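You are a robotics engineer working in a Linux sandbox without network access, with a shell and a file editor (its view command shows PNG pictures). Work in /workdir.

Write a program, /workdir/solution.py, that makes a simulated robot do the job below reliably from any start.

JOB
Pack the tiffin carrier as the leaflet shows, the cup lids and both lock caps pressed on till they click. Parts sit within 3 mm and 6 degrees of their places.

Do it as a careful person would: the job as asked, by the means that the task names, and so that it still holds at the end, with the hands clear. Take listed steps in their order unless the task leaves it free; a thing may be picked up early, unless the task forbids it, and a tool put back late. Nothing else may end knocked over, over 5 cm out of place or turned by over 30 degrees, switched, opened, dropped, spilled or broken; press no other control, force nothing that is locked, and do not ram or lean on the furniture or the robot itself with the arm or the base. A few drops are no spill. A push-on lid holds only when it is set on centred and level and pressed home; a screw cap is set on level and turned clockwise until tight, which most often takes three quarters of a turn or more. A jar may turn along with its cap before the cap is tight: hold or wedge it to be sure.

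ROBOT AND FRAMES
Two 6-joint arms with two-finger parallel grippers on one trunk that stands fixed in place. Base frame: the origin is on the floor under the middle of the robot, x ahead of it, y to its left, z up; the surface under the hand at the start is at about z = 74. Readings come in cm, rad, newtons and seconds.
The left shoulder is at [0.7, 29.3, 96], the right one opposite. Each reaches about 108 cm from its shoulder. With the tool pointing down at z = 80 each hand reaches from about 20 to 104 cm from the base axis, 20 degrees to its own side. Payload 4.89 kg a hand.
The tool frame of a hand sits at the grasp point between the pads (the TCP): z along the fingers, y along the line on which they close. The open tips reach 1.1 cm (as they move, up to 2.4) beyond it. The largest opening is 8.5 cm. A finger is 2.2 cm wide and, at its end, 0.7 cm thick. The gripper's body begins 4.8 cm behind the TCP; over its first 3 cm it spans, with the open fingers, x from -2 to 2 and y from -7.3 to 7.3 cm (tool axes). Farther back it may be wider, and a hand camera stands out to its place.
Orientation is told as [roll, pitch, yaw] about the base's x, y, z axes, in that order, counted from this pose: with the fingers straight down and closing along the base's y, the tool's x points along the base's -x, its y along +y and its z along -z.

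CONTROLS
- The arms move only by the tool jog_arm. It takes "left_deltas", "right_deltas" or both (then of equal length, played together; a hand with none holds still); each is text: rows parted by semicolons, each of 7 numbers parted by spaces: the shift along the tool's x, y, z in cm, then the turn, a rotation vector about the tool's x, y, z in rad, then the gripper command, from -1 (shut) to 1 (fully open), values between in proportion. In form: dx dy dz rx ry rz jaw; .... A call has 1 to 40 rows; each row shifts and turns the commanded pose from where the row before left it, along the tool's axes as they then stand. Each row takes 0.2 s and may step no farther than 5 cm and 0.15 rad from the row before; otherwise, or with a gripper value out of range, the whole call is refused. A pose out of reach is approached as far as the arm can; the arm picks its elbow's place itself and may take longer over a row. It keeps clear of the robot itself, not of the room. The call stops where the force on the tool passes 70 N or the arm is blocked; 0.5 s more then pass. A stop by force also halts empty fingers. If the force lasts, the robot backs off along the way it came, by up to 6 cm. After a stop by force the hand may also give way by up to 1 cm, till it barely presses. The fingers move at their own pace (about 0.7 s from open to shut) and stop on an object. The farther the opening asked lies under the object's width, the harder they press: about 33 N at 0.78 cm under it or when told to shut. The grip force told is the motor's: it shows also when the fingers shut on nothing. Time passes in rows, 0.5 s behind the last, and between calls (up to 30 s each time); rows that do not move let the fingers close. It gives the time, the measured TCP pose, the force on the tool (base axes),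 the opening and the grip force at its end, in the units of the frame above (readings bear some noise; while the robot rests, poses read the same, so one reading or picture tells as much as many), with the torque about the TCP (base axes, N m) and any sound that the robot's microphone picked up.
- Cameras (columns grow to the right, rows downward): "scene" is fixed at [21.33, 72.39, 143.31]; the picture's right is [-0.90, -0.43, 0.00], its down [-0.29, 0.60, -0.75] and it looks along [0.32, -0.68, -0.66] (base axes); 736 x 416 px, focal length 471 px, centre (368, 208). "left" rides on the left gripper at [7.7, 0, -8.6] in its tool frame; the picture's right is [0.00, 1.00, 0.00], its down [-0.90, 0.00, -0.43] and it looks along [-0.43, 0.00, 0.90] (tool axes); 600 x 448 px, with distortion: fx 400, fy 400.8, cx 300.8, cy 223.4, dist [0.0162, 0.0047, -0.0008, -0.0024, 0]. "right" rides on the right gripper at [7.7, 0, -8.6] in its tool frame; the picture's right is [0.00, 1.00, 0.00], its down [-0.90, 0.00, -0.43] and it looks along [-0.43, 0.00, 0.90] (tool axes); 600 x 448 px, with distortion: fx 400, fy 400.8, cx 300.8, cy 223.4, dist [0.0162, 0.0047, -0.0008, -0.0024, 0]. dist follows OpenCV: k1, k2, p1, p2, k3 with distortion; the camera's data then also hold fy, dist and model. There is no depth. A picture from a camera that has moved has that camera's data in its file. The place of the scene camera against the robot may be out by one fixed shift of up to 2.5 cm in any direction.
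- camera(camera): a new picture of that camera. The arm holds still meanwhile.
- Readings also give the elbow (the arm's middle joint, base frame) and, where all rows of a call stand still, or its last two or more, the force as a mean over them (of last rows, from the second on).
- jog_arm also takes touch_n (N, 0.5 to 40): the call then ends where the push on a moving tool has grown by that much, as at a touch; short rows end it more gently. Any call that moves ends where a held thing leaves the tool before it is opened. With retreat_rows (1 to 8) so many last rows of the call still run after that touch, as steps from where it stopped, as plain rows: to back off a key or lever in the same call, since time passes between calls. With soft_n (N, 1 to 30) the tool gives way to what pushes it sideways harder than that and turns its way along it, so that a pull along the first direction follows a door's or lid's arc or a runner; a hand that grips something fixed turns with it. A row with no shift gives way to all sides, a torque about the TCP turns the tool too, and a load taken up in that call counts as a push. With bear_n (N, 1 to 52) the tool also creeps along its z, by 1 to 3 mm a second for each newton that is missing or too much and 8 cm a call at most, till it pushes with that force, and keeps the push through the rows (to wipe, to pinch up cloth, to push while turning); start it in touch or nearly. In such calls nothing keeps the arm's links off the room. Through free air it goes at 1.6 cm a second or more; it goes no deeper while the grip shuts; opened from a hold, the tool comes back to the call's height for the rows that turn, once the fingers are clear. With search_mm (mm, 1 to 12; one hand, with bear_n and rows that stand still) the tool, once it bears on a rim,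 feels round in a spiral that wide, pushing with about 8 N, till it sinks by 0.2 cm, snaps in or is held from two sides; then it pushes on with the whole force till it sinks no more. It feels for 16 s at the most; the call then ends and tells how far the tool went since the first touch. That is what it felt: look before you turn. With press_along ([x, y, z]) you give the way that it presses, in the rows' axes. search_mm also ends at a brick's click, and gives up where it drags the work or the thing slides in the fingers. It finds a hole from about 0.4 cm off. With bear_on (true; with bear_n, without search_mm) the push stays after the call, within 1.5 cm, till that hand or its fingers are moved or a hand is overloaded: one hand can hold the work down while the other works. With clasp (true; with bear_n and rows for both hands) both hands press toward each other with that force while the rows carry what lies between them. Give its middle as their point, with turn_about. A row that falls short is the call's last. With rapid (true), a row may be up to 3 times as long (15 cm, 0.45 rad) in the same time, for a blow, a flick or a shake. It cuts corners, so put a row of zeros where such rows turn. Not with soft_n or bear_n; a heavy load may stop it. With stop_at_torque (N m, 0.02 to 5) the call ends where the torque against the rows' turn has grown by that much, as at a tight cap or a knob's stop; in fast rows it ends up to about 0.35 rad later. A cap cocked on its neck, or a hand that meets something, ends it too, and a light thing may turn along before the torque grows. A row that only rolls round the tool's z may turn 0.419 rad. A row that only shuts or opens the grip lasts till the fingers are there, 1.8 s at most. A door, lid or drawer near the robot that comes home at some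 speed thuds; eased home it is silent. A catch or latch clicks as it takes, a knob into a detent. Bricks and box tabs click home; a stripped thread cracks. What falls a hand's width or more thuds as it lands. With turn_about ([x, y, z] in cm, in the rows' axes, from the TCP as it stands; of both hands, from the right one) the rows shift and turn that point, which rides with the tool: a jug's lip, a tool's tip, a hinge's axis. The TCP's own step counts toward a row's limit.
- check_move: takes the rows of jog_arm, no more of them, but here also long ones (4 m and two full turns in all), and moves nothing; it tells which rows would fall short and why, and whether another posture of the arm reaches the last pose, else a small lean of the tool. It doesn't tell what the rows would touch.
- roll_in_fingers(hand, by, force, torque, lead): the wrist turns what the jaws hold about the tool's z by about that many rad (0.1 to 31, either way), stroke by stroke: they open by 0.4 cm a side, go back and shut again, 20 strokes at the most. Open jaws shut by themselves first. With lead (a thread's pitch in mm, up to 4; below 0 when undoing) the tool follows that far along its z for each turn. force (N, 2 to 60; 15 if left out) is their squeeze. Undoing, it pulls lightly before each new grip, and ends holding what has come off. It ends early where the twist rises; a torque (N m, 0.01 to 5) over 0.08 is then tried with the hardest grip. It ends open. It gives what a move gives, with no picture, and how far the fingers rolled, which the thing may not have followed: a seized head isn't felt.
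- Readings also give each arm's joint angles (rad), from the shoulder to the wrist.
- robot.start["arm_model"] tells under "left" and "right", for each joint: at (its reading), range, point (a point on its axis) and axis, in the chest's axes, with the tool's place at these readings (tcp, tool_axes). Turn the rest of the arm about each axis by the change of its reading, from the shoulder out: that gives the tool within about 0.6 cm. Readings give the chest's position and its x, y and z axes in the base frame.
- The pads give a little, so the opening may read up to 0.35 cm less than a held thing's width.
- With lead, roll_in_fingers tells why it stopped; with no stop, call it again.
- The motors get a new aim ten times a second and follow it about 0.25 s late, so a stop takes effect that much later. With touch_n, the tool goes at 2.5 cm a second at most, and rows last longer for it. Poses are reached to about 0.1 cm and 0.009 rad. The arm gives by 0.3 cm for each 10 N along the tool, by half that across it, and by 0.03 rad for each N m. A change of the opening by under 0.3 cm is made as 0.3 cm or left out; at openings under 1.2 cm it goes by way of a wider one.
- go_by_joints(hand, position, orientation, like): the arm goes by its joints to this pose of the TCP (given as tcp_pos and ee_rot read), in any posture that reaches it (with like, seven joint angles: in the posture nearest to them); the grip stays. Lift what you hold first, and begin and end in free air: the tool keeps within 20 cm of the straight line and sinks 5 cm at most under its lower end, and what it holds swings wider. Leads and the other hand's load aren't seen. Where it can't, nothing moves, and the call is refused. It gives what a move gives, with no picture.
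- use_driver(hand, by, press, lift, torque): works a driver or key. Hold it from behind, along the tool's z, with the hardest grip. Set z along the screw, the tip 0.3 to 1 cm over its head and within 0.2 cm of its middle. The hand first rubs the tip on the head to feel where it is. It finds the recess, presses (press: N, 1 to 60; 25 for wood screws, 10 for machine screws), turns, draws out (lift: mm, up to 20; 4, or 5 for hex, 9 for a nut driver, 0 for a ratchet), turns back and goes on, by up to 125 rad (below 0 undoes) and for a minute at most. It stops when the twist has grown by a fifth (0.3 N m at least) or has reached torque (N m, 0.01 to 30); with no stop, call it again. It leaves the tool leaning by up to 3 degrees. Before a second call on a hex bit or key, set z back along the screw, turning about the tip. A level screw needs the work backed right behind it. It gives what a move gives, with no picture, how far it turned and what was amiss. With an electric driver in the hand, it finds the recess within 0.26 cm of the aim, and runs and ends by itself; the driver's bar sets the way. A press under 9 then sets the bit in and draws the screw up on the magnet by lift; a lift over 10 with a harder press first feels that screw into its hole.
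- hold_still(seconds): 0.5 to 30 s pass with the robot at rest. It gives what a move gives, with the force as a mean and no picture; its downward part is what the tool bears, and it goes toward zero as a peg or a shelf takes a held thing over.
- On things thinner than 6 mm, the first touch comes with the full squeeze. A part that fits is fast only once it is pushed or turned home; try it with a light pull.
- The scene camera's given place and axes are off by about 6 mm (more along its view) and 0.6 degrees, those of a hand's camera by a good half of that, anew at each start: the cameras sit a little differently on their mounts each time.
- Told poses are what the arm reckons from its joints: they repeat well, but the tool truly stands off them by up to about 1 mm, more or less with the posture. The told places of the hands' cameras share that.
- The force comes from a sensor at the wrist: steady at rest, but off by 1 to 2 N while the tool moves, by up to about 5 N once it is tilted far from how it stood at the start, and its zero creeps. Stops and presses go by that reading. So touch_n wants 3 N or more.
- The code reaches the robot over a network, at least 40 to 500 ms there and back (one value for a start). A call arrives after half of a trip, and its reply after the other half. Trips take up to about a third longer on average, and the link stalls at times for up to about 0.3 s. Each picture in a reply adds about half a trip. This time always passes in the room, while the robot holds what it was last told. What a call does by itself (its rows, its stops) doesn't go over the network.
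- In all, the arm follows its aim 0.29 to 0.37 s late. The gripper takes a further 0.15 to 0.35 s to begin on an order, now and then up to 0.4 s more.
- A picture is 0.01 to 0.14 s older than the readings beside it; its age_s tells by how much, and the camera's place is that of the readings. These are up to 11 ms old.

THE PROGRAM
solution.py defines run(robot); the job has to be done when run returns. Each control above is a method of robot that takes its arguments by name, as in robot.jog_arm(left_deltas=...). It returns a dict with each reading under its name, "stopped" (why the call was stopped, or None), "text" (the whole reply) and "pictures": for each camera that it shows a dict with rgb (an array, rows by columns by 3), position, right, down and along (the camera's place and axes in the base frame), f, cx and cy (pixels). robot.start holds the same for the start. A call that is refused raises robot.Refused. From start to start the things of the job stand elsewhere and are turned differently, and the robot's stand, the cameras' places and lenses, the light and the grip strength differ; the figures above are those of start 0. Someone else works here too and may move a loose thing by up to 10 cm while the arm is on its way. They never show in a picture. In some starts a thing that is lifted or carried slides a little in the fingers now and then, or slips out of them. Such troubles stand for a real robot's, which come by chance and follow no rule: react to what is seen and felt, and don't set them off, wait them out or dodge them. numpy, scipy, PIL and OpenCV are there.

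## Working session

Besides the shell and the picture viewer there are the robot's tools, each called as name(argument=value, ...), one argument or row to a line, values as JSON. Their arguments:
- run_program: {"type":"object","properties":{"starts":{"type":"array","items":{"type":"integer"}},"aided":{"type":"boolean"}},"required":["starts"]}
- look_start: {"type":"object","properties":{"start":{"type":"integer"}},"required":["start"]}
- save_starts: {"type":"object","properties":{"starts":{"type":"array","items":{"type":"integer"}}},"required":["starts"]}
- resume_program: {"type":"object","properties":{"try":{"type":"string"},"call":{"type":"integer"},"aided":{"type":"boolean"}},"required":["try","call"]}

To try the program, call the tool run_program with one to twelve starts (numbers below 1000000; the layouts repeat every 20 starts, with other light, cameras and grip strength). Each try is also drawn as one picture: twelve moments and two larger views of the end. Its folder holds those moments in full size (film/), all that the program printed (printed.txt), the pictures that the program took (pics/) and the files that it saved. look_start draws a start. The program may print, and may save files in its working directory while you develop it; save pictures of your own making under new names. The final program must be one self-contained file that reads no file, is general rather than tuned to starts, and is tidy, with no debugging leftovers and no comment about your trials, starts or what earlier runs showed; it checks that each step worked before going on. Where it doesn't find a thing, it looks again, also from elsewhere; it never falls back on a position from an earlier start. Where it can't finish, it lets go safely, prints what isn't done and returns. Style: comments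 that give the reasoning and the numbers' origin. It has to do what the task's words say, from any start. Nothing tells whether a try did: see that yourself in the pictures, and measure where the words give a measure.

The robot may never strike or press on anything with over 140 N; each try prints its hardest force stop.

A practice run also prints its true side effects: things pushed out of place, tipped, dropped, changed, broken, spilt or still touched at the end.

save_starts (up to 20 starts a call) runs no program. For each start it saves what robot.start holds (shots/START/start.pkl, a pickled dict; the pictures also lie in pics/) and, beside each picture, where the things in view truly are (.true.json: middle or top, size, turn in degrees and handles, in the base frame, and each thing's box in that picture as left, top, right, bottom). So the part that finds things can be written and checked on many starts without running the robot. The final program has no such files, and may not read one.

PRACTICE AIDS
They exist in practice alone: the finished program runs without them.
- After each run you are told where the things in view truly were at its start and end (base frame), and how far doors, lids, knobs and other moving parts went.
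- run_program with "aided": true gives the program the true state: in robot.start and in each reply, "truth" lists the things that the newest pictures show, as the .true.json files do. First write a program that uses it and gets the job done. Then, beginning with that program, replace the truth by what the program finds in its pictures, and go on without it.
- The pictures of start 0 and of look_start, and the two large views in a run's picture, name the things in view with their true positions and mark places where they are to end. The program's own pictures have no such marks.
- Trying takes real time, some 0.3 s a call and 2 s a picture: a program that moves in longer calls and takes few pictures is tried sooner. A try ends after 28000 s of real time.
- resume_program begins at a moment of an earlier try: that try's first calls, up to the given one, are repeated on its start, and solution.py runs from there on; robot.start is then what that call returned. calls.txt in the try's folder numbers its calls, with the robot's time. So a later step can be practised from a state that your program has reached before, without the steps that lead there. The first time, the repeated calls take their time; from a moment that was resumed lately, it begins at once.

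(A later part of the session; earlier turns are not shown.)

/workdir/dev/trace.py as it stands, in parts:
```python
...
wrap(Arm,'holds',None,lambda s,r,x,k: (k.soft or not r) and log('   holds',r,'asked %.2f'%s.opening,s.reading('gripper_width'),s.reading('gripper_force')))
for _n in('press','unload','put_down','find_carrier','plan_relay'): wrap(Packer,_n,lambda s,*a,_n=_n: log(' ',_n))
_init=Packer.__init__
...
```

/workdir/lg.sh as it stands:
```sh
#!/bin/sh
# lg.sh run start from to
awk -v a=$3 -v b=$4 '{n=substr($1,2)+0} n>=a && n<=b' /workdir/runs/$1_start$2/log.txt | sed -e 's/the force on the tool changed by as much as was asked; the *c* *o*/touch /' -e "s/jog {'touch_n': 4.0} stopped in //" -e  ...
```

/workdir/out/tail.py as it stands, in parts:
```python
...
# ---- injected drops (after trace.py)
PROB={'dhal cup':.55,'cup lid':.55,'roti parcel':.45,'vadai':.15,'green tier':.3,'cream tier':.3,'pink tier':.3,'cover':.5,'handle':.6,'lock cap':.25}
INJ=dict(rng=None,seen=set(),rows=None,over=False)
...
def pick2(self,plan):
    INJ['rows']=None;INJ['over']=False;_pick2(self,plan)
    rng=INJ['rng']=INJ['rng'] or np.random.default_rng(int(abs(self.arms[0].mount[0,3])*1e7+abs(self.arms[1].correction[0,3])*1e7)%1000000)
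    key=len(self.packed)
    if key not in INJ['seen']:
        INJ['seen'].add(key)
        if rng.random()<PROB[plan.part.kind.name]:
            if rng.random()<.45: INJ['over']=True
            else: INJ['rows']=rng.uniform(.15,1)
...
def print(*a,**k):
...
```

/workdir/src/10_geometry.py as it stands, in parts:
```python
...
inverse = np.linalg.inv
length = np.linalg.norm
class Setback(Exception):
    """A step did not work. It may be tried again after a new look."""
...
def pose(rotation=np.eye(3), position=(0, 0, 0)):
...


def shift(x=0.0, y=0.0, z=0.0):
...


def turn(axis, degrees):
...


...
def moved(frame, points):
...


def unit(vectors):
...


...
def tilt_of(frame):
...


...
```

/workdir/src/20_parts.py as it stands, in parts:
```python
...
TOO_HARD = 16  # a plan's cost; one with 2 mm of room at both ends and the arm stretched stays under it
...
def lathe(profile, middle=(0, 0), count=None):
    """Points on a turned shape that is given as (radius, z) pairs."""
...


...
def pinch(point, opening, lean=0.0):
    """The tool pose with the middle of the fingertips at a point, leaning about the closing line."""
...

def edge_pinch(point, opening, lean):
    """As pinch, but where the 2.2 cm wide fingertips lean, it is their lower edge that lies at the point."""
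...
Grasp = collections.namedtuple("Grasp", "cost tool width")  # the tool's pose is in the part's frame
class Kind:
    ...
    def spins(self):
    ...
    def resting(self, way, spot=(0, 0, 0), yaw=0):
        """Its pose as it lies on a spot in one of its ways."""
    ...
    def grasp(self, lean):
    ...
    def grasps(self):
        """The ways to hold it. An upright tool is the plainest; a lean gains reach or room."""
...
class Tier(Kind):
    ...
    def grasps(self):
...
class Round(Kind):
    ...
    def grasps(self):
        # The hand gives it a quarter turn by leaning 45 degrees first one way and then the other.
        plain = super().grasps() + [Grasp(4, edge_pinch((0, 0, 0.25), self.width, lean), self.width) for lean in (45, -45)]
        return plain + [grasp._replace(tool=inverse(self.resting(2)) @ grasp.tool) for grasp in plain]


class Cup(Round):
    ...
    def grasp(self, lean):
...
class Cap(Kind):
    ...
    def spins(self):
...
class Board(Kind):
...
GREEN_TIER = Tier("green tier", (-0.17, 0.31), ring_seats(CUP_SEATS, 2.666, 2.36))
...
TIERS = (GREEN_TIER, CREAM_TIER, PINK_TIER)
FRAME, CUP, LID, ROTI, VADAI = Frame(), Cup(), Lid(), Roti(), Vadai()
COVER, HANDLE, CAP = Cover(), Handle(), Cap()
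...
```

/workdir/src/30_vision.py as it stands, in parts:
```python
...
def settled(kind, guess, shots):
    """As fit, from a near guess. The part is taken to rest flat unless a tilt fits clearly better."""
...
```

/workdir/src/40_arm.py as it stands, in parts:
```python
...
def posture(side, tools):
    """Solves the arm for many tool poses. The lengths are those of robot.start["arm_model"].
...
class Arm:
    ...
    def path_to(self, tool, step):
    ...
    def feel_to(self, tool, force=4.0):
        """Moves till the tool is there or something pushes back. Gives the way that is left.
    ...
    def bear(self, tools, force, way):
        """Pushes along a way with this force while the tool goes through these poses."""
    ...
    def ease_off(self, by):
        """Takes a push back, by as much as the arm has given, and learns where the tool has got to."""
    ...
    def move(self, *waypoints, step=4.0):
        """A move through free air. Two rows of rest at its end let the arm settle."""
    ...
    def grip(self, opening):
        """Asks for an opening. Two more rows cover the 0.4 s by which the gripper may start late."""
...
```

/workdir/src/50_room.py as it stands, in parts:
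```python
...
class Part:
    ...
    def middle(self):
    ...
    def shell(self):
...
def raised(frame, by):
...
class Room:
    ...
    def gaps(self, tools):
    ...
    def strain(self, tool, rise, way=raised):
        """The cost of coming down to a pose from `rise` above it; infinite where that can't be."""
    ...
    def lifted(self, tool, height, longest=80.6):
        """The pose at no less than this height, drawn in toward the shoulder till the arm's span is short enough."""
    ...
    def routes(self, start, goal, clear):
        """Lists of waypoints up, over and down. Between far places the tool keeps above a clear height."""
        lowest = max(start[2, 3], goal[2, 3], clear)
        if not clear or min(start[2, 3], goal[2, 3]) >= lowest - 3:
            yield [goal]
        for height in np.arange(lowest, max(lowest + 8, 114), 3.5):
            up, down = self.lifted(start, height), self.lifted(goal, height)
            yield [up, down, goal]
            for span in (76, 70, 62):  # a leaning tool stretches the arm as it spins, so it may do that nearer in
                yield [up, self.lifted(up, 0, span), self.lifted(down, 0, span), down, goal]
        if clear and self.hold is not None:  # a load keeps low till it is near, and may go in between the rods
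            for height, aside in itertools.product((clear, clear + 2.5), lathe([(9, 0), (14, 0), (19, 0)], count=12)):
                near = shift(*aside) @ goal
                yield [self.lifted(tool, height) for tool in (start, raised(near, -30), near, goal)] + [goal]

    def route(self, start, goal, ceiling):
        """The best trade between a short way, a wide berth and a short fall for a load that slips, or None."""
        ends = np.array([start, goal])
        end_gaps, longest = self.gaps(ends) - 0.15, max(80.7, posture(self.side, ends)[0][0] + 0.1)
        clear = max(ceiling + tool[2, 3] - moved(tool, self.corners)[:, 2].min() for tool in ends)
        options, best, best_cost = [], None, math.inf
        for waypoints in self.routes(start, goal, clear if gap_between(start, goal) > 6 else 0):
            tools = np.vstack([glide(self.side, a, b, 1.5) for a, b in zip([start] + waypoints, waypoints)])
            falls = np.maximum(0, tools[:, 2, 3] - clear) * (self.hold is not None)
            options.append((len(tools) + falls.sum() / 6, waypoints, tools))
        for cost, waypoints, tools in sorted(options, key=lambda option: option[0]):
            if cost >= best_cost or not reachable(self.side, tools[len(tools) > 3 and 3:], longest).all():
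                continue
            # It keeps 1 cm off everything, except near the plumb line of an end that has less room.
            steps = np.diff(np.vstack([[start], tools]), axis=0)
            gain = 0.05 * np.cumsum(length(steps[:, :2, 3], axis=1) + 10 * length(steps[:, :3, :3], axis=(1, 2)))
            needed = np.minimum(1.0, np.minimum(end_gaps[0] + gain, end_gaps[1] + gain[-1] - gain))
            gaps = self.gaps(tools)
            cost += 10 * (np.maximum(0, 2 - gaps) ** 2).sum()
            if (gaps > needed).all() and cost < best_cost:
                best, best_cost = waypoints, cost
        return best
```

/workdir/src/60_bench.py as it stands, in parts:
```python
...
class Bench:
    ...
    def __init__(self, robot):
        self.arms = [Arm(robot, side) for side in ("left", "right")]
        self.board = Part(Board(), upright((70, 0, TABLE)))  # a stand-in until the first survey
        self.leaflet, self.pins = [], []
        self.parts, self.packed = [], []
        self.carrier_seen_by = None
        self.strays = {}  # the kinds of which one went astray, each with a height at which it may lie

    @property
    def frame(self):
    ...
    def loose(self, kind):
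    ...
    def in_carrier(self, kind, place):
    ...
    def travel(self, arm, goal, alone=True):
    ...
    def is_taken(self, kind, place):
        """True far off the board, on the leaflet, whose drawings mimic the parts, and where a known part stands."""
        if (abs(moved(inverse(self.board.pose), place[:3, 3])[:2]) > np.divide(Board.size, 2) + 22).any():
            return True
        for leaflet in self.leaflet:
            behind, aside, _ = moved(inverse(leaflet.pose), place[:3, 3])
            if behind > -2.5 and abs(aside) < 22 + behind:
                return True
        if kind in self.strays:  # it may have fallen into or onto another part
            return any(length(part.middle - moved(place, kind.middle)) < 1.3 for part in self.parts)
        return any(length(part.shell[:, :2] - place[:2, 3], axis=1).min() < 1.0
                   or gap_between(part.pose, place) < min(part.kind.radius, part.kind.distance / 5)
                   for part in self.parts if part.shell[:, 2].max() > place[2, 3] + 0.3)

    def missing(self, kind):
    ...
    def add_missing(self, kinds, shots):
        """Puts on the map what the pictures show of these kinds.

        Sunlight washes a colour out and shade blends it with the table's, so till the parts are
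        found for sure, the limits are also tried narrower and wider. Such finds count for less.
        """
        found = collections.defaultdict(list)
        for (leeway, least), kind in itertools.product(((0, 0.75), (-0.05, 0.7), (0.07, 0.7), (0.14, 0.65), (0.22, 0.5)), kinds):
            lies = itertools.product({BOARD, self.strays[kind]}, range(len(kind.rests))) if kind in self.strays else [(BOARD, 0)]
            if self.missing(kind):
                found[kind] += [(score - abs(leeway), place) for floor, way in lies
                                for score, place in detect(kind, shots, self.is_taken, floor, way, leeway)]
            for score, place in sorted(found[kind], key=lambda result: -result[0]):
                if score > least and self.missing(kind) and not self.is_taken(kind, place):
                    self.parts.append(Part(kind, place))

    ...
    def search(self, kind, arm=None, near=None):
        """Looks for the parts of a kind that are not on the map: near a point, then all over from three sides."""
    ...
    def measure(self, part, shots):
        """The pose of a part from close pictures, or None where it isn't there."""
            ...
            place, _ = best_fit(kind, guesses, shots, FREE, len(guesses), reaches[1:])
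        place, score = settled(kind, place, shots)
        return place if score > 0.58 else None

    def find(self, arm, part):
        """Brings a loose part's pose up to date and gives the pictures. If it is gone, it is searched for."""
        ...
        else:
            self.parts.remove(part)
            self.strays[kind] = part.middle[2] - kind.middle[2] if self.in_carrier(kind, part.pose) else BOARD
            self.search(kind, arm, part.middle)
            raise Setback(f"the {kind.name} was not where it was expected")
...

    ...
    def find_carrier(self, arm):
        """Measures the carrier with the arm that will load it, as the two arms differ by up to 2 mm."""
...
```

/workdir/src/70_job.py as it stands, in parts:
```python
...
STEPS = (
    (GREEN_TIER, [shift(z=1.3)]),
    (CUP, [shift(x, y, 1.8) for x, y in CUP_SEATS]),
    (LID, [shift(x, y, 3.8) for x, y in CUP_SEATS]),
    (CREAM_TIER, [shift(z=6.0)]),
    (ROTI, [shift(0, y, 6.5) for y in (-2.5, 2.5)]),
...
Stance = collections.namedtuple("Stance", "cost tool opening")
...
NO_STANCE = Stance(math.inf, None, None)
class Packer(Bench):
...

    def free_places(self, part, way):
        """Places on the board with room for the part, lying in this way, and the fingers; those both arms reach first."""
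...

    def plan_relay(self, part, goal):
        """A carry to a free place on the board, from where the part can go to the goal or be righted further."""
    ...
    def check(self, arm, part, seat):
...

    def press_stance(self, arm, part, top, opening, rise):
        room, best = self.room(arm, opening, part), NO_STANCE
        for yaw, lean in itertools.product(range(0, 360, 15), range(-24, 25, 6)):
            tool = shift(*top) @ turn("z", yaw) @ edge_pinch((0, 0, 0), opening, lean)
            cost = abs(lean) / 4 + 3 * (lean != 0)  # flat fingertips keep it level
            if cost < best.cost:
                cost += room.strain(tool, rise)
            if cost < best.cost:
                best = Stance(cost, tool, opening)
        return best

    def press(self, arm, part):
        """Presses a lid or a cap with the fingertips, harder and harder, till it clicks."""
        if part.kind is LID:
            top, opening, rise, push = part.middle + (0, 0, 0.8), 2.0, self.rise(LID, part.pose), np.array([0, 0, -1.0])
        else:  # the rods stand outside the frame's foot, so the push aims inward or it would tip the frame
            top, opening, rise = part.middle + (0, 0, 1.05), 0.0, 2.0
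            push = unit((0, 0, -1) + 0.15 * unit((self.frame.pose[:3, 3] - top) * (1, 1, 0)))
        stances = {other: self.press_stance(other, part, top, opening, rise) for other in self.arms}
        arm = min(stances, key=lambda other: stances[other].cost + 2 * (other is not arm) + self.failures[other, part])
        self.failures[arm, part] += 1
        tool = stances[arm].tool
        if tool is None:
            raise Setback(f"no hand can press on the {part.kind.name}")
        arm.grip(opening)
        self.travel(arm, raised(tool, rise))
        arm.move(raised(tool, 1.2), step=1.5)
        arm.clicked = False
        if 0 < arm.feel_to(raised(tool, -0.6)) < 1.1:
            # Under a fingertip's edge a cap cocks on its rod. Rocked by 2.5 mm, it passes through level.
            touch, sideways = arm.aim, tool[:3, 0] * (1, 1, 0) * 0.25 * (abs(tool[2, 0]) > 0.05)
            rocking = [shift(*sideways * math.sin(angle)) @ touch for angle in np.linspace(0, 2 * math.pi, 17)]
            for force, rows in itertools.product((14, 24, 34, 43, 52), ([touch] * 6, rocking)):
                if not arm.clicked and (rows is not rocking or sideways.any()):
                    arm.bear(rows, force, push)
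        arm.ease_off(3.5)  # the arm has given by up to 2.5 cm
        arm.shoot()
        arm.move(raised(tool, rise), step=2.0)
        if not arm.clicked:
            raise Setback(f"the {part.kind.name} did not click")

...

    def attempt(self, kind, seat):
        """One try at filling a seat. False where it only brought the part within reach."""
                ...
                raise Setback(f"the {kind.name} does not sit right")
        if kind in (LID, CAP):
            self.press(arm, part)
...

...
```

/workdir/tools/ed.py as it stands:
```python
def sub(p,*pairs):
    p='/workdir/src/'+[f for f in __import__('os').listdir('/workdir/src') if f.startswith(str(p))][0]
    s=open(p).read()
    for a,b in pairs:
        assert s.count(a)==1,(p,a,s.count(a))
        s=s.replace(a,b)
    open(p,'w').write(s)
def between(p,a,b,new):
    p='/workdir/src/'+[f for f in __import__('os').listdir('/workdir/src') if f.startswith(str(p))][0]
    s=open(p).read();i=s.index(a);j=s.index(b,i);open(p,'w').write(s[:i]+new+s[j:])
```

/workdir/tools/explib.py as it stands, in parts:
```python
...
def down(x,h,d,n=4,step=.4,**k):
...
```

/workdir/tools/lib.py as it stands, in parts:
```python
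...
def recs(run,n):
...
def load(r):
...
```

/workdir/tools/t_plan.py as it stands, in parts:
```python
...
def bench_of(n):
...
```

```bash
cd /workdir; export OMP_NUM_THREADS=1 OPENBLAS_NUM_THREADS=1; python - <<'E'
exec(open('tools/ed.py').read())
sub(50,
('''            for height, aside in itertools.product((clear, clear + 2.5), lathe([(9, 0), (14, 0), (19, 0)], count=12)):
                near = shift(*aside) @ goal
                yield [self.lifted(tool, height) for tool in (start, raised(near, -30), near, goal)] + [goal]
''','''            for more, aside in itertools.product((0, 2), lathe([(9, 0), (14, 0), (19, 0)], count=12)):
                over = raised(goal, more)
                near = shift(*aside) @ over
                yield [self.lifted(tool, clear + more) for tool in (start, raised(near, -30), near, over)] + [goal]
'''),
('''            gaps = self.gaps(tools)
            cost += 10 * (np.maximum(0, 2 - gaps) ** 2).sum()
            if (gaps > needed).all() and cost < best_cost:
                best, best_cost = waypoints, cost
''','''            for tool, links, least in zip(tools, posture(self.side, tools)[3], needed):
                gap = self.gap(tool, links)
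                cost += 10 * max(0, 2 - gap) ** 2 if gap > least else math.inf
                if cost >= best_cost:
                    break
            else:
                best, best_cost = waypoints, cost
'''))
E
python tools/t_route.py 1 2 3 4 & python tools/t_route.py 9 11 13 16; wait
```

```text
9 green:40/18/20/0.3 dhal:52/9/9/0.7 dhal:53/15/16/0.7 lid:56/9/9/0.7 lid:60/11/11/0.7 cream:26/17/21/0.3 roti:50/12/14/1.1 roti:49/12/14/1.1 pink:30/17/21/0.3 vadai:59/13/19/1.1 vadai:36/15/19/1.1 vadai:76/13/19/1.1 vadai:76/13/19/1.1 cover:41/17/23/1.4 handle:56/12/21/1.4 cap:68/23/26/1.1 cap:65/11/23/1.3 1.8s
1 green:43/20/22/0.3 dhal:32/14/16/0.7 dhal:37/9/9/0.7 lid:47/11/11/0.7 cream:94/13/21/0.3 roti:54/12/14/1.1 roti:26/12/14/1.1 pink:49/21/23/0.3 vadai:45/14/19/1.1 vadai:32/14/19/1.1 vadai:49/14/19/1.1 vadai:31/15/19/1.1 cover:39/17/23/1.4 handle:22/17/21/1.4 cap:53/12/23/1.3 cap:89/11/23/1.1 1.3s
2 green:51/19/21/0.3 dhal:51/15/16/0.1 dhal:35/14/16/0.1 lid:48/11/11/0.7 lid:41/9/10/1.8 cream:26/15/21/0.3 roti:45/12/14/1.1 roti:52/12/14/1.1 pink:30/17/21/0.3 vadai:34/14/19/1.1 vadai:45/14/19/1.1 vadai:40/13/19/1.1 vadai:41/14/19/1.1 cover:39/15/21/1.4 handle:63/15/23/1.4 cap:92/11/23/1.4 1.6s
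11 green:84/19/20/0.3 dhal:40/9/9/0.7 dhal:36/9/9/0.7 lid:30/14/17/0.7 lid:37/9/9/0.7 cream:61/14/21/0.3 roti:46/12/14/1.1 roti:34/12/14/1.1 pink:49/21/23/0.3 vadai:44/14/19/1.1 vadai:26/17/21/1.1 vadai:49/14/19/1.1 vadai:40/14/19/1.1 cover:39/17/23/1.4 handle:22/17/21/1.4 1.7s
3 green:38/18/20/0.3 dhal:47/9/9/0.7 lid:49/11/11/0.7 lid:36/9/9/0.1 cream:29/15/21/0.3 roti:53/12/14/1.1 roti:33/12/14/1.1 pink:27/19/23/0.3 vadai:39/13/19/1.1 vadai:46/14/19/1.1 vadai:34/13/19/1.1 vadai:46/14/19/1.1 cover:36/15/21/1.4 handle:59/12/21/1.4 cap:55/12/23/1.3 cap:51/11/23/1.1 1.3s
13 green:56/21/22/0.3 dhal:42/11/11/0.7 dhal:42/9/9/0.7 lid:45/11/11/0.7 lid:46/9/10/0.7 cream:61/14/21/0.3 roti:31/12/14/1.1 roti:31/12/14/1.1 pink:49/21/23/0.3 vadai:25/17/21/1.1 vadai:62/13/19/1.1 vadai:60/13/19/1.1 vadai:73/13/19/1.1 cover:39/17/23/1.4 handle:22/17/21/1.4 cap:58/12/23/1.3 cap:64/15/23/1.3 1.6s
4 green:39/18/20/0.3 dhal:49/9/9/0.7 dhal:57/15/16/0.7 lid:50/9/9/0.7 cream:28/15/21/0.3 roti:51/12/14/1.1 roti:58/12/14/1.1 pink:31/17/21/0.3 vadai:34/15/19/1.1 vadai:44/14/19/1.1 vadai:73/13/19/1.1 vadai:80/13/19/1.1 cover:39/15/21/1.4 handle:54/15/23/1.4 cap:72/13/23/1.1 cap:77/11/23/1.3 2.1s
16 green:48/19/21/0.3 dhal:56/15/16/0.1 dhal:30/9/9/0.7 lid:54/15/16/0.1 cream:60/14/21/0.3 roti:60/12/14/1.1 roti:27/12/14/1.1 pink:49/21/23/0.3 vadai:34/15/19/1.1 vadai:36/13/19/1.1 vadai:32/18/21/1.1 cover:39/17/23/1.4 handle:23/18/21/1.4 cap:56/13/23/1.1 1.6s
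```

```bash
cd /workdir; export OMP_NUM_THREADS=1 OPENBLAS_NUM_THREADS=1; cat > /tmp/a.py <<'E'
exec(open('/workdir/tools/lib.py').read())
R=recs('032',206);r=[r for r in R if r['n']>203][0];s=load(r);b=s.bench
lid=b.loose(LID)[0];print(moved(inverse(b.frame.pose),lid.middle),tilt_of(lid.pose),(inverse(b.frame.pose)@lid.pose)[:3,2])
for p in b.packed: print(p.kind.name,moved(inverse(b.frame.pose),p.middle))
arm=b.arms[0]
for op in (5.8,6.3):
  room=b.room(arm,op,lid)
  for g in LID.grasps()[:7]:
    T=np.array([lid.pose@sp@g.tool for sp in LID.spins()]);print(op,np.round(room.gaps(T)[:12],2))
R=recs('032',202)
for r in R:
    if 95<r['n']<112: print(r['n'],[(np.round(t['centre'],1),t['tilt']) for t in r['truth'] if 'dhal' in t['name']])
E
python /tmp/a.py; ./lg.sh 032 202 95 141 150 | grep -vE "carrier sc|find_carrier|ATTEMPT"
```

```text
[-0.49  3.58  4.82] 14.255912543091537 [-0.23  0.08  0.97]
frame [0.  0.  0.7]
green tier [0.  0.  3.9]
dhal cup [-0.   -3.29  3.3 ]
dhal cup [-0.04  3.22  3.29]
cup lid [-0.05 -3.32  4.54]
5.8 [-0.3  -0.01 -1.14 -1.29 -0.94 -0.56 -0.37 -0.34 -0.93 -1.98 -1.03 -0.63]
5.8 [-0.94 -1.69 -1.48 -0.46 -0.62 -0.56 -0.37 -0.25 -0.64 -1.35 -1.   -0.63]
5.8 [-0.49 -0.31 -0.31 -1.02 -1.54 -1.47 -0.46 -1.39 -2.06 -1.67 -1.68 -2.08]
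5.8 [-2.39 -1.5  -0.48 -0.27 -0.62 -0.64 -0.37 -0.25 -0.31 -0.39 -0.6  -0.57]
5.8 [-0.61 -0.5  -0.59 -0.64 -1.37 -2.23 -1.81 -1.79 -3.1  -4.2  -3.9  -2.4 ]
5.8 [-1.71 -0.56 -0.64 -0.46 -2.68 -3.13 -0.97 -0.58 -0.38 -0.5  -0.64 -0.53]
5.8 [-2.   -1.81 -1.14 -0.64 -0.74 -1.87 -2.25 -2.3  -2.92 -3.01 -2.53 -2.36]
6.3 [-0.4  -0.06 -1.14 -1.29 -0.94 -0.32 -0.12 -0.2  -0.93 -1.98 -1.03 -0.64]
6.3 [-0.94 -1.69 -1.48 -0.51 -0.6  -0.4  -0.18 -0.02 -0.64 -1.35 -1.   -0.6 ]
6.3 [-0.59 -0.32 -0.56 -1.02 -1.54 -1.47 -0.46 -1.39 -2.06 -1.67 -1.68 -2.08]
6.3 [-2.39 -1.5  -0.48 -0.47 -0.6  -0.39 -0.18 -0.1  -0.09 -0.22 -0.41 -0.58]
6.3 [-0.59 -0.64 -0.56 -0.61 -1.37 -2.23 -1.81 -1.79 -3.1  -4.2  -3.9  -2.4 ]
6.3 [-1.71 -0.56 -0.64 -0.47 -2.68 -3.13 -0.97 -0.58 -0.25 -0.31 -0.51 -0.56]
6.3 [-2.   -1.81 -1.14 -0.61 -0.74 -1.87 -2.25 -2.3  -2.92 -3.01 -2.53 -2.36]
98 [(array([ 82.3, -10.9,  79.2]), 86), (array([77.2, 21. , 76.5]), 0)]
100 [(array([ 82.3, -10.9,  79.2]), 86), (array([77.2, 21. , 76.5]), 0)]
102 [(array([ 82.3, -10.9,  79.2]), 86), (array([77.2, 21. , 76.5]), 0)]
104 [(array([ 82.3, -10.9,  79.2]), 86), (array([77.2, 21. , 76.5]), 0)]
106 [(array([ 82.3, -10.9,  79.2]), 86), (array([77.2, 21. , 76.5]), 0)]
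108 [(array([ 82.3, -10.9,  79.2]), 86), (array([77.2, 21. , 76.5]), 0)]
110 [(array([ 82.3, -10.9,  79.2]), 86), (array([77.2, 21. , 76.5]), 0)]
[100 308s] measure dhal cup None
[104 320s] measure dhal cup None
[104 320s] search dhal cup
[108 334s] ! carry the dhal cup was not where it was expected
[108 334s] ! attempt the dhal cup was not where it was expected
[116 357s] measure dhal cup [77.22 20.95 76.47] sc 0.98 tilt 0 err[0.02 -0.05 -0.03] tilt 0/0
[116 357s] carry left cost 8.8 g2.0 pick 0.0/6.40 put 6.8/6.40 lean 24,24 to [82.05 -11.19 76.73]
[123 376s] picked w 4.97 gf 17.7
[125 383s] hold [-0. 0.02 -0.03][-0. -0. -0.1] sc 0.74 was err[-0.03 0.04 -0.02] tilt 0/0 now err[-0.01 0.04 0.01] tilt 0/0
[127 387s] hold [0.01 0.01 -0.01][0. -0. 0.] sc 0.77 was err[-0.02 0. 0.05] tilt 0/0 now err[-0.02 0.01 0.05] tilt 0/0
[129 390s] row 4 (left: touch tcp [82.31, -10.4, 84.96] F [-0.3, 0.1, 0.2] w 4.91
[129 390s] left 5.16
[132 393s] ! check_hold the dhal cup is not seen in the fingers
[132 393s] unload
[132 393s] put_down
[133 401s] jog {} stopped in row 33 (left: the held thing left the tool; the commanded pose is now the thud tcp [76.53, 21.01, 87.49] F [0.7, -0.9, 0.
[133 401s] ! put_down the dhal cup slipped out of the fingers
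[133 401s] ! unload the dhal cup slipped out of the fingers
[140 414s] measure dhal cup [78.12 22.71 76.45] sc 0.98 tilt 0 err[0.02 0.01 -0.05] tilt 0/0
[140 414s] ! carry the dhal cup slipped out of the fingers
[140 414s] ! attempt the dhal cup slipped out of the fingers
```

```bash
cd /workdir; export OMP_NUM_THREADS=1 OPENBLAS_NUM_THREADS=1; cat tools/k6.py; python tools/k6.py dhal 40 5 032:202:97:112 032:203:130:160
```

```text
# crops of all pictures that show a fallen part: k6.py name mintilt half runs...
exec(open('/workdir/tools/lib.py').read())
name,mt,half=sys.argv[1],float(sys.argv[2]),float(sys.argv[3]);ims=[]
for a in sys.argv[4:]:
    run,n,lo,hi=a.split(':')
    for r in recs(run,int(n)):
        T=[t for t in r['truth'] if name in t['name'] and t['tilt']>mt]
        if T and int(lo)<=r['n']<=int(hi) and r['file'] and not r['load']:
            s=load(r);p=np.array([T[0]['centre']]);d=length(s.eye-p[0])
            if not s.shows(p)[0]: continue
            c=s.project(p)[0];S=240;h=half*400/d;k=S/2/h;M=np.array([[k,0,S/2-k*c[0]],[0,k,S/2-k*c[1]]]);im=cv2.warpAffine(s.rgb[:,:,::-1],M,(S,S),flags=cv2.INTER_CUBIC)
            cv2.putText(im,f"{run}/{n}:{r['n']} d{d:.0f} t{T[0]['tilt']}",(3,14),0,.5,(0,255,255));ims.append(im)
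print(len(ims));sheet(ims[:30],6)
8
```

View /workdir/out/m1.png

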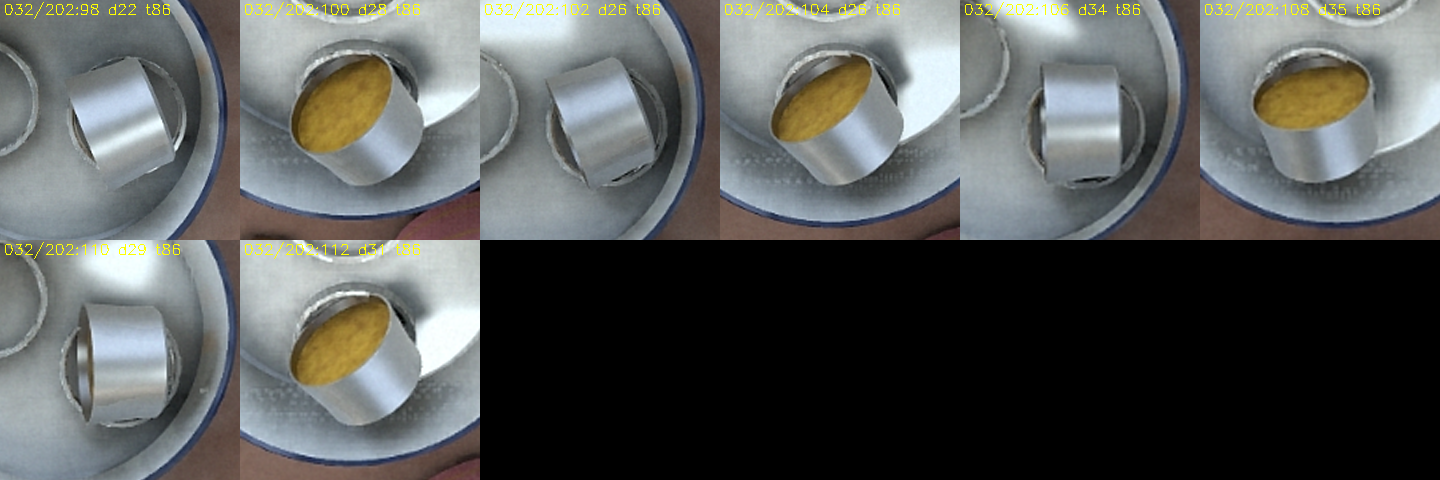

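```bash
cd /workdir; export OMP_NUM_THREADS=1 OPENBLAS_NUM_THREADS=1; python - <<'E'
exec(open('tools/ed.py').read())
sub(60,
('''        self.strays = {}  # the kinds of which one went astray, each with a height at which it may lie
''','''        self.strays = {}  # the kinds of which one went astray, each with a height at which it may lie
        self.mirages = []  # finds that a close look did not bear out
'''),
('''np.divide(Board.size, 2) + 22).any():
            return True
''','''np.divide(Board.size, 2) + leeway).any():
            return True
'''),
('''        if (abs(moved(inverse(self.board.pose), place[:3, 3])[:2]) >''','''        leeway = 40 if kind in self.strays else 22
        if (abs(moved(inverse(self.board.pose), place[:3, 3])[:2]) >'''),
('''for part in self.parts)
        return any(length(part.shell''','''for part in self.parts + self.mirages)
        return any(length(part.shell'''),
('''        if self.missing(kind):
            raise Setback(f"a {kind.name} is nowhere to be seen")''','''        if self.missing(kind):
            self.mirages = []
            raise Setback(f"a {kind.name} is nowhere to be seen")'''),
('''        place, score = settled(kind, place, shots)
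        return place if score > 0.58 else None
''','''        place, score = settled(kind, place, shots)
        twin = any(length(other.middle - moved(place, kind.middle)) < 1.3 for other in self.packed if other.kind is kind)
        return place if score > 0.58 and not twin else None
'''),
('''            self.parts.remove(part)
''','''            self.parts.remove(part)
            self.mirages += [part] * (kind in self.strays)
'''))
between(70,'    def press_stance(self','        arm.clicked = False','''    def press_stance(self, arm, part, top, opening, rise):
        room, best = self.room(arm, opening, part), NO_STANCE
        for yaw, lean in itertools.product(range(0, 360, 15), range(-24, 25, 6)):
            tool = shift(*top) @ turn("z", yaw) @ edge_pinch((0, 0, 0), opening, lean)
            cost = abs(lean) / 4 + 3 * (lean != 0)  # flat fingertips keep it level
            if cost < best.cost:
                cost += room.strain(tool, rise)
            if cost < best.cost:
                best = Stance(cost, tool, opening)
        return best

    def reach_over(self, arm, part, top, opening, rise):
        """Brings fingertips to 12 mm over a point on a part. Gives their arm and its tool's pose at the point."""
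        stances = {other: self.press_stance(other, part, top, opening, rise) for other in self.arms}
        arm = min(stances, key=lambda other: stances[other].cost + 2 * (other is not arm) + self.failures[other, part])
        self.failures[arm, part] += 1
        tool = stances[arm].tool
        if tool is None:
            raise Setback(f"no hand can press on the {part.kind.name}")
        arm.grip(opening)
        self.travel(arm, raised(tool, rise))
        arm.move(raised(tool, 1.2), step=1.5)
        return arm, tool

    def coax(self, arm, part, goal):
        """Drags a part that lies askew in a tier toward its place, by fingertips that rest on it."""
        way, rise = (moved(goal, part.kind.middle) - part.middle) * (1, 1, 0), self.rise(part.kind, part.pose)
        arm, tool = self.reach_over(arm, part, (*part.middle[:2], part.shell[:, 2].max()), 2.0, rise)
        if arm.feel_to(raised(tool, -1.5), 3.0):
            arm.bear(arm.path_to(shift(*unit(way) * min(1.5, length(way))) @ arm.aim, 0.1), 3, (0, 0, -1))
        arm.ease_off(rise)

    def press(self, arm, part):
        """Presses a lid or a cap with the fingertips, harder and harder, till it clicks."""
        if part.kind is LID:
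            top, opening, rise, push = part.middle + (0, 0, 0.8), 2.0, self.rise(LID, part.pose), np.array([0, 0, -1.0])
        else:  # the rods stand outside the frame's foot, so the push aims inward or it would tip the frame
            top, opening, rise = part.middle + (0, 0, 1.05), 0.0, 2.0
            push = unit((0, 0, -1) + 0.15 * unit((self.frame.pose[:3, 3] - top) * (1, 1, 0)))
        arm, tool = self.reach_over(arm, part, top, opening, rise)
''')
between(70,'    def attempt(self, kind, seat):','        if kind in (LID, CAP):','''    def make_way(self, arm, kind, goal):
        """Sets aside the loose parts that stand so close to the carrier that a part would hit them on its way down."""
        column = moved(goal, kind.shell)[:, :2]
        for other, seats in STEPS:
            for part in self.loose(other) if other is not kind else []:
                above = part.shell[part.shell[:, 2] > goal[2, 3], :2]
                if len(above) and length(above[:, None] - column, axis=2).min() < 0.3:
                    self.find(arm, part)
                    self.carry(self.plan_relay(part, self.frame.pose @ seats[0]))

    def attempt(self, kind, seat):
        """One try at filling a seat. False where it only brought the part within reach."""
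        self.search(kind)
        # A part that lies amiss in the carrier is in the way of any other, and a wide one hides the carrier.
        amiss = [part for part in self.loose(kind) if self.in_carrier(kind, part.pose)]
        hidden = amiss and kind in (*TIERS, COVER)
        cost, arm, part, *_ = self.plan(self.arms, amiss or self.loose(kind), self.goal(kind, seat))
        if cost > TOO_HARD:  # perhaps only by the rough pose, so the nearer arm takes a close look
            arm = self.arms[int(part.pose[1, 3] < 0)]
        elif self.carrier_seen_by is not arm and not hidden:
            self.find_carrier(arm)
        self.make_way(arm, kind, self.goal(kind, seat))
        if not self.check(arm, part, seat):
            goal = self.goal(kind, seat)
            plan = self.plan([arm], [part], goal)
            if plan.cost > TOO_HARD or self.carrier_seen_by is not arm:
                if amiss and not kind.threaded and not self.can_take(part):
                    self.coax(arm, part, goal)
                elif hidden or self.plan(self.arms, [part], goal).cost > TOO_HARD:
                    self.carry(self.plan_relay(part, goal))
                return False
            self.carry(plan)
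            if not self.check(arm, part, seat):
                raise Setback(f"the {kind.name} does not sit right")
''')
sub(70,('''    def free_places(self, part, way):''','''    def can_take(self, part):
        return any(stance.tool is not None for arm in self.arms for stance in self.stances(arm, part, part.pose))

    def free_places(self, part, way):'''))
sub(20,('''        return plain + [grasp._replace(tool=inverse(self.resting(2)) @ grasp.tool) for grasp in plain]
''','''        on_edge = [Grasp(8, pinch((x, 0, self.height / 2), self.width, -150 * x), self.width) for x in (-0.6, 0.6)]
        return plain + on_edge + [grasp._replace(tool=inverse(self.resting(2)) @ grasp.tool) for grasp in plain]
'''))
E
grep -n "wrap(Packer,_n" dev/trace.py | head -2; sed -i "s/for _n in('press','unload'/for _n in('coax','press','unload'/" dev/trace.py
python - <<'E'
s=open('/workdir/dev/slips.py').read()
s=s.replace("PROB={'dhal cup':.55,'cup lid':.55,'roti parcel':.45,'vadai':.15,'green tier':.3,'cream tier':.3,'pink tier':.3,'cover':.5,'handle':.6,'lock cap':.25}","PROB={'dhal cup':.25,'cup lid':.3,'roti parcel':.3,'vadai':.12,'green tier':.15,'cream tier':.15,'pink tier':.15,'cover':.4,'handle':.6,'lock cap':.4}")
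s=s.replace("if rng.random()<.45: INJ['over']=True","if rng.random()<.15: INJ['over']=True")
open('/workdir/dev/slips.py','w').write(s)
E
cat dev/trace.py dev/slips.py > out/tail.py; ./mk.sh out/tail.py; python tools/t_plan.py 1 2 3 4 5 8 & python tools/t_plan.py 9 11 13 16 17 19; wait
cat > /tmp/a.py <<'E'
exec(open('/workdir/tools/lib.py').read())
R=recs('032',200);r=[r for r in R if r['n']>60][0];s=load(r);b=s.bench
b.find=lambda *a:print('find',a[1].kind.name)
def carry(p): print('carry',p.arm.side,p.cost,(p.put.tool@inverse(p.grasp.tool))[:3,3])
b.carry=carry;b.make_way(b.arms[0],GREEN_TIER,b.goal(GREEN_TIER,STEPS[0][1][0]))
R=recs('032',206);r=[r for r in R if r['n']>203][0];s=load(r);b=s.bench;lid=b.loose(LID)[0];print(b.can_take(lid),[b.press_stance(a,lid,(*lid.middle[:2],lid.shell[:,2].max()),2.,15).cost for a in b.arms])
E
python /tmp/a.py
```

```text
55:for _n in('press','unload','put_down','find_carrier','plan_relay'): wrap(Packer,_n,lambda s,*a,_n=_n: log(' ',_n))
9 [75.65 13.62] 179 green:l0.6 dhal:l2.8 dhal:l2.8 lid:l3.4[0.0/0] lid:l3.4[0.1/0] cream:l0.1 roti:l3.4 roti:l5.7 pink:l0.9 vadai:l4.2 vadai:l4.0 vadai:l5.6 vadai:l10.5 cover:r1.0 handle:l1.5 cap:l9.5[0.0/0] cap:r3.8[0.0/0] 36s
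1 [69.36 -4.26] 90 green:l0.8 dhal:l2.4 dhal:l2.4 lid:l3.4[0.0/0] lid:linfFAIL[0.0/0] cream:l1.1 roti:l3.3 roti:l5.4 pink:r0.5 vadai:r4.2 vadai:r3.9 vadai:r4.0 vadai:r4.7 cover:r0.1 handle:r3.3 cap:r4.0[0.0/0] cap:r4.6[0.0/0] 66s
11 [69.71 -4.61] 90 green:l0.9 dhal:l2.4 dhal:l2.4 lid:l2.8[0.0/0] lid:l3.1[0.0/0] cream:l0.8 roti:l3.2 roti:l5.1 pink:r0.5 vadai:r4.2 vadai:r3.9 vadai:r4.0 vadai:r4.2 cover:r0.1 handle:r4.1 cap:r3.8RELAY(inf;r4.9)[0.0/0] cap:r4.4RELAY(inf;l14.4)[0.0/0] 79s
2 [82.37 -7.45] -7 green:l1.7 dhal:l8.6 dhal:r6.2 lid:r5.7[0.0/0] lid:l11.1[1.1/0] cream:l1.2 roti:r3.1 roti:r6.3 pink:r0.1 vadai:r5.5 vadai:r4.5 vadai:r4.2 vadai:r3.9 cover:r0.6 handle:r7.4 cap:l4.2[0.0/0] cap:r10.5RELAY(inf;r5.6)[7.3/12] 58s
13 [79.09  5.47] 90 green:l0.8 dhal:l3.1 dhal:l2.4 lid:l3.4[0.5/0] lid:l3.1[0.0/0] cream:l0.7 roti:l4.2 roti:l6.3 pink:r0.8 vadai:l4.0 vadai:l4.6 vadai:l4.3 vadai:l10.3 cover:r1.1 handle:l2.8 cap:r4.1[0.0/0] cap:l6.3[0.0/0] 36s
3 [ 82.52 -12.27] -10 green:l2.7 dhal:r5.1 dhal:r2.8RELAY(inf;l0.1) lid:r3.4[0.0/0] lid:r5.8[0.3/0] cream:r1.3 roti:r3.3 roti:r5.2 pink:r0.1 vadai:r4.2 vadai:r4.2 vadai:r4.2 vadai:r4.0 cover:r0.1 handle:r1.1 cap:r3.4[0.0/0] cap:r9.6[6.4/12] 33s
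4 [77.24 -6.08] 170 green:l0.6 dhal:l3.5 dhal:l5.4 lid:l3.8[0.1/0] lid:linfFAIL[0.0/0] cream:l0.4 roti:r3.3 roti:r5.0 pink:r0.2 vadai:r3.9 vadai:r4.3 vadai:r9.0 vadai:r9.5 cover:r0.1 handle:r8.9 cap:r8.2[1.5/0] cap:r4.2[0.0/0] 48s
16 [85.    5.64] 89 green:l1.3 dhal:l5.4 dhal:l2.6 lid:l5.7[6.7/12] lid:linfFAIL[0.2/0] cream:l0.7 roti:l7.3 roti:l6.4 pink:r3.3 vadai:l4.4 vadai:l7.1 vadai:l7.6 vadai:l7.4RELAY(inf;r7.6) cover:r2.1 handle:l4.0 cap:r5.3[6.1/6] cap:l6.3RELAY(inf;r5.7)[0.5/0] 54s
17 [80.8   9.95] 90 green:l1.1 dhal:l2.9 dhal:l2.3 lid:l3.2[0.4/0] lid:l3.1[0.0/0] cream:l0.7 roti:l4.1 roti:l5.6 pink:l3.5 vadai:l4.0 vadai:l4.2 vadai:l4.3 vadai:l4.0RELAY(inf;r0.1) cover:r2.1 handle:l1.7 cap:r4.0[0.9/0] cap:l6.1[0.0/0] 34s
19 [64.19 10.68] 90 green:l1.0 dhal:l2.3 dhal:r3.0 lid:l3.0[0.0/0] lid:l3.7[0.0/0] cream:l0.5 roti:l3.3 roti:l5.4 pink:l0.7 vadai:l4.0 vadai:l4.2 vadai:l4.2 vadai:l4.3 cover:l1.0 handle:l2.0 cap:r4.3[0.0/0] cap:l4.6RELAY(inf;r7.5)[0.0/0] 55s
5 [70.13  3.99] 91 green:l1.0 dhal:l2.4 dhal:l6.1 lid:l3.1[0.0/0] lid:l3.1[0.0/0] cream:l0.5 roti:l3.8 roti:l7.2 pink:r0.8 vadai:r4.0 vadai:r3.9 vadai:r3.9 vadai:r4.2 cover:r0.0 handle:r2.2 cap:r4.1[0.0/0] cap:linfFAIL[0.0/0] 110s
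8 [79.93 -9.45] 90 green:l1.5 dhal:l5.9 dhal:l5.1 lid:r4.4[0.1/0] lid:l7.6[0.0/0] cream:l1.9 roti:r3.6 roti:r5.4 pink:r0.7 vadai:r4.2 vadai:r4.0 vadai:r4.1 vadai:r7.8 cover:r0.0 handle:r1.5 cap:r4.3[0.0/0] cap:r4.6[0.6/0] 27s
find handle
carry left 0.8309518063446959 [67.82 18.78 75.  ]
False [np.float64(0.01395479911372885), np.float64(0.6329531895457843)]
```

```bash
cd /workdir; export OMP_NUM_THREADS=1 OPENBLAS_NUM_THREADS=1; cat > /tmp/a.py <<'E'
exec(open('/workdir/tools/t_plan.py').read().split("if __name__")[0])
for n,k in ((1,LID),(4,LID),(16,LID),(5,CAP)):
    b=bench_of(n)
    for p in b.loose(k): print(n,p.middle,round(tilt_of(p.pose)),b.can_take(p))
E
python /tmp/a.py
```

```text
1 [49.57 37.51 74.8 ] 0 False
1 [53.14 27.9  75.8 ] 0 True
4 [68.86 27.9  75.8 ] 0 True
4 [58.73 34.37 74.8 ] 0 False
16 [64.01 38.43 74.8 ] 0 False
16 [65.74 55.19 74.8 ] 0 True
5 [ 57.11 -39.54  75.85] 0 True
5 [50.02 -5.69 74.85] 0 False
```

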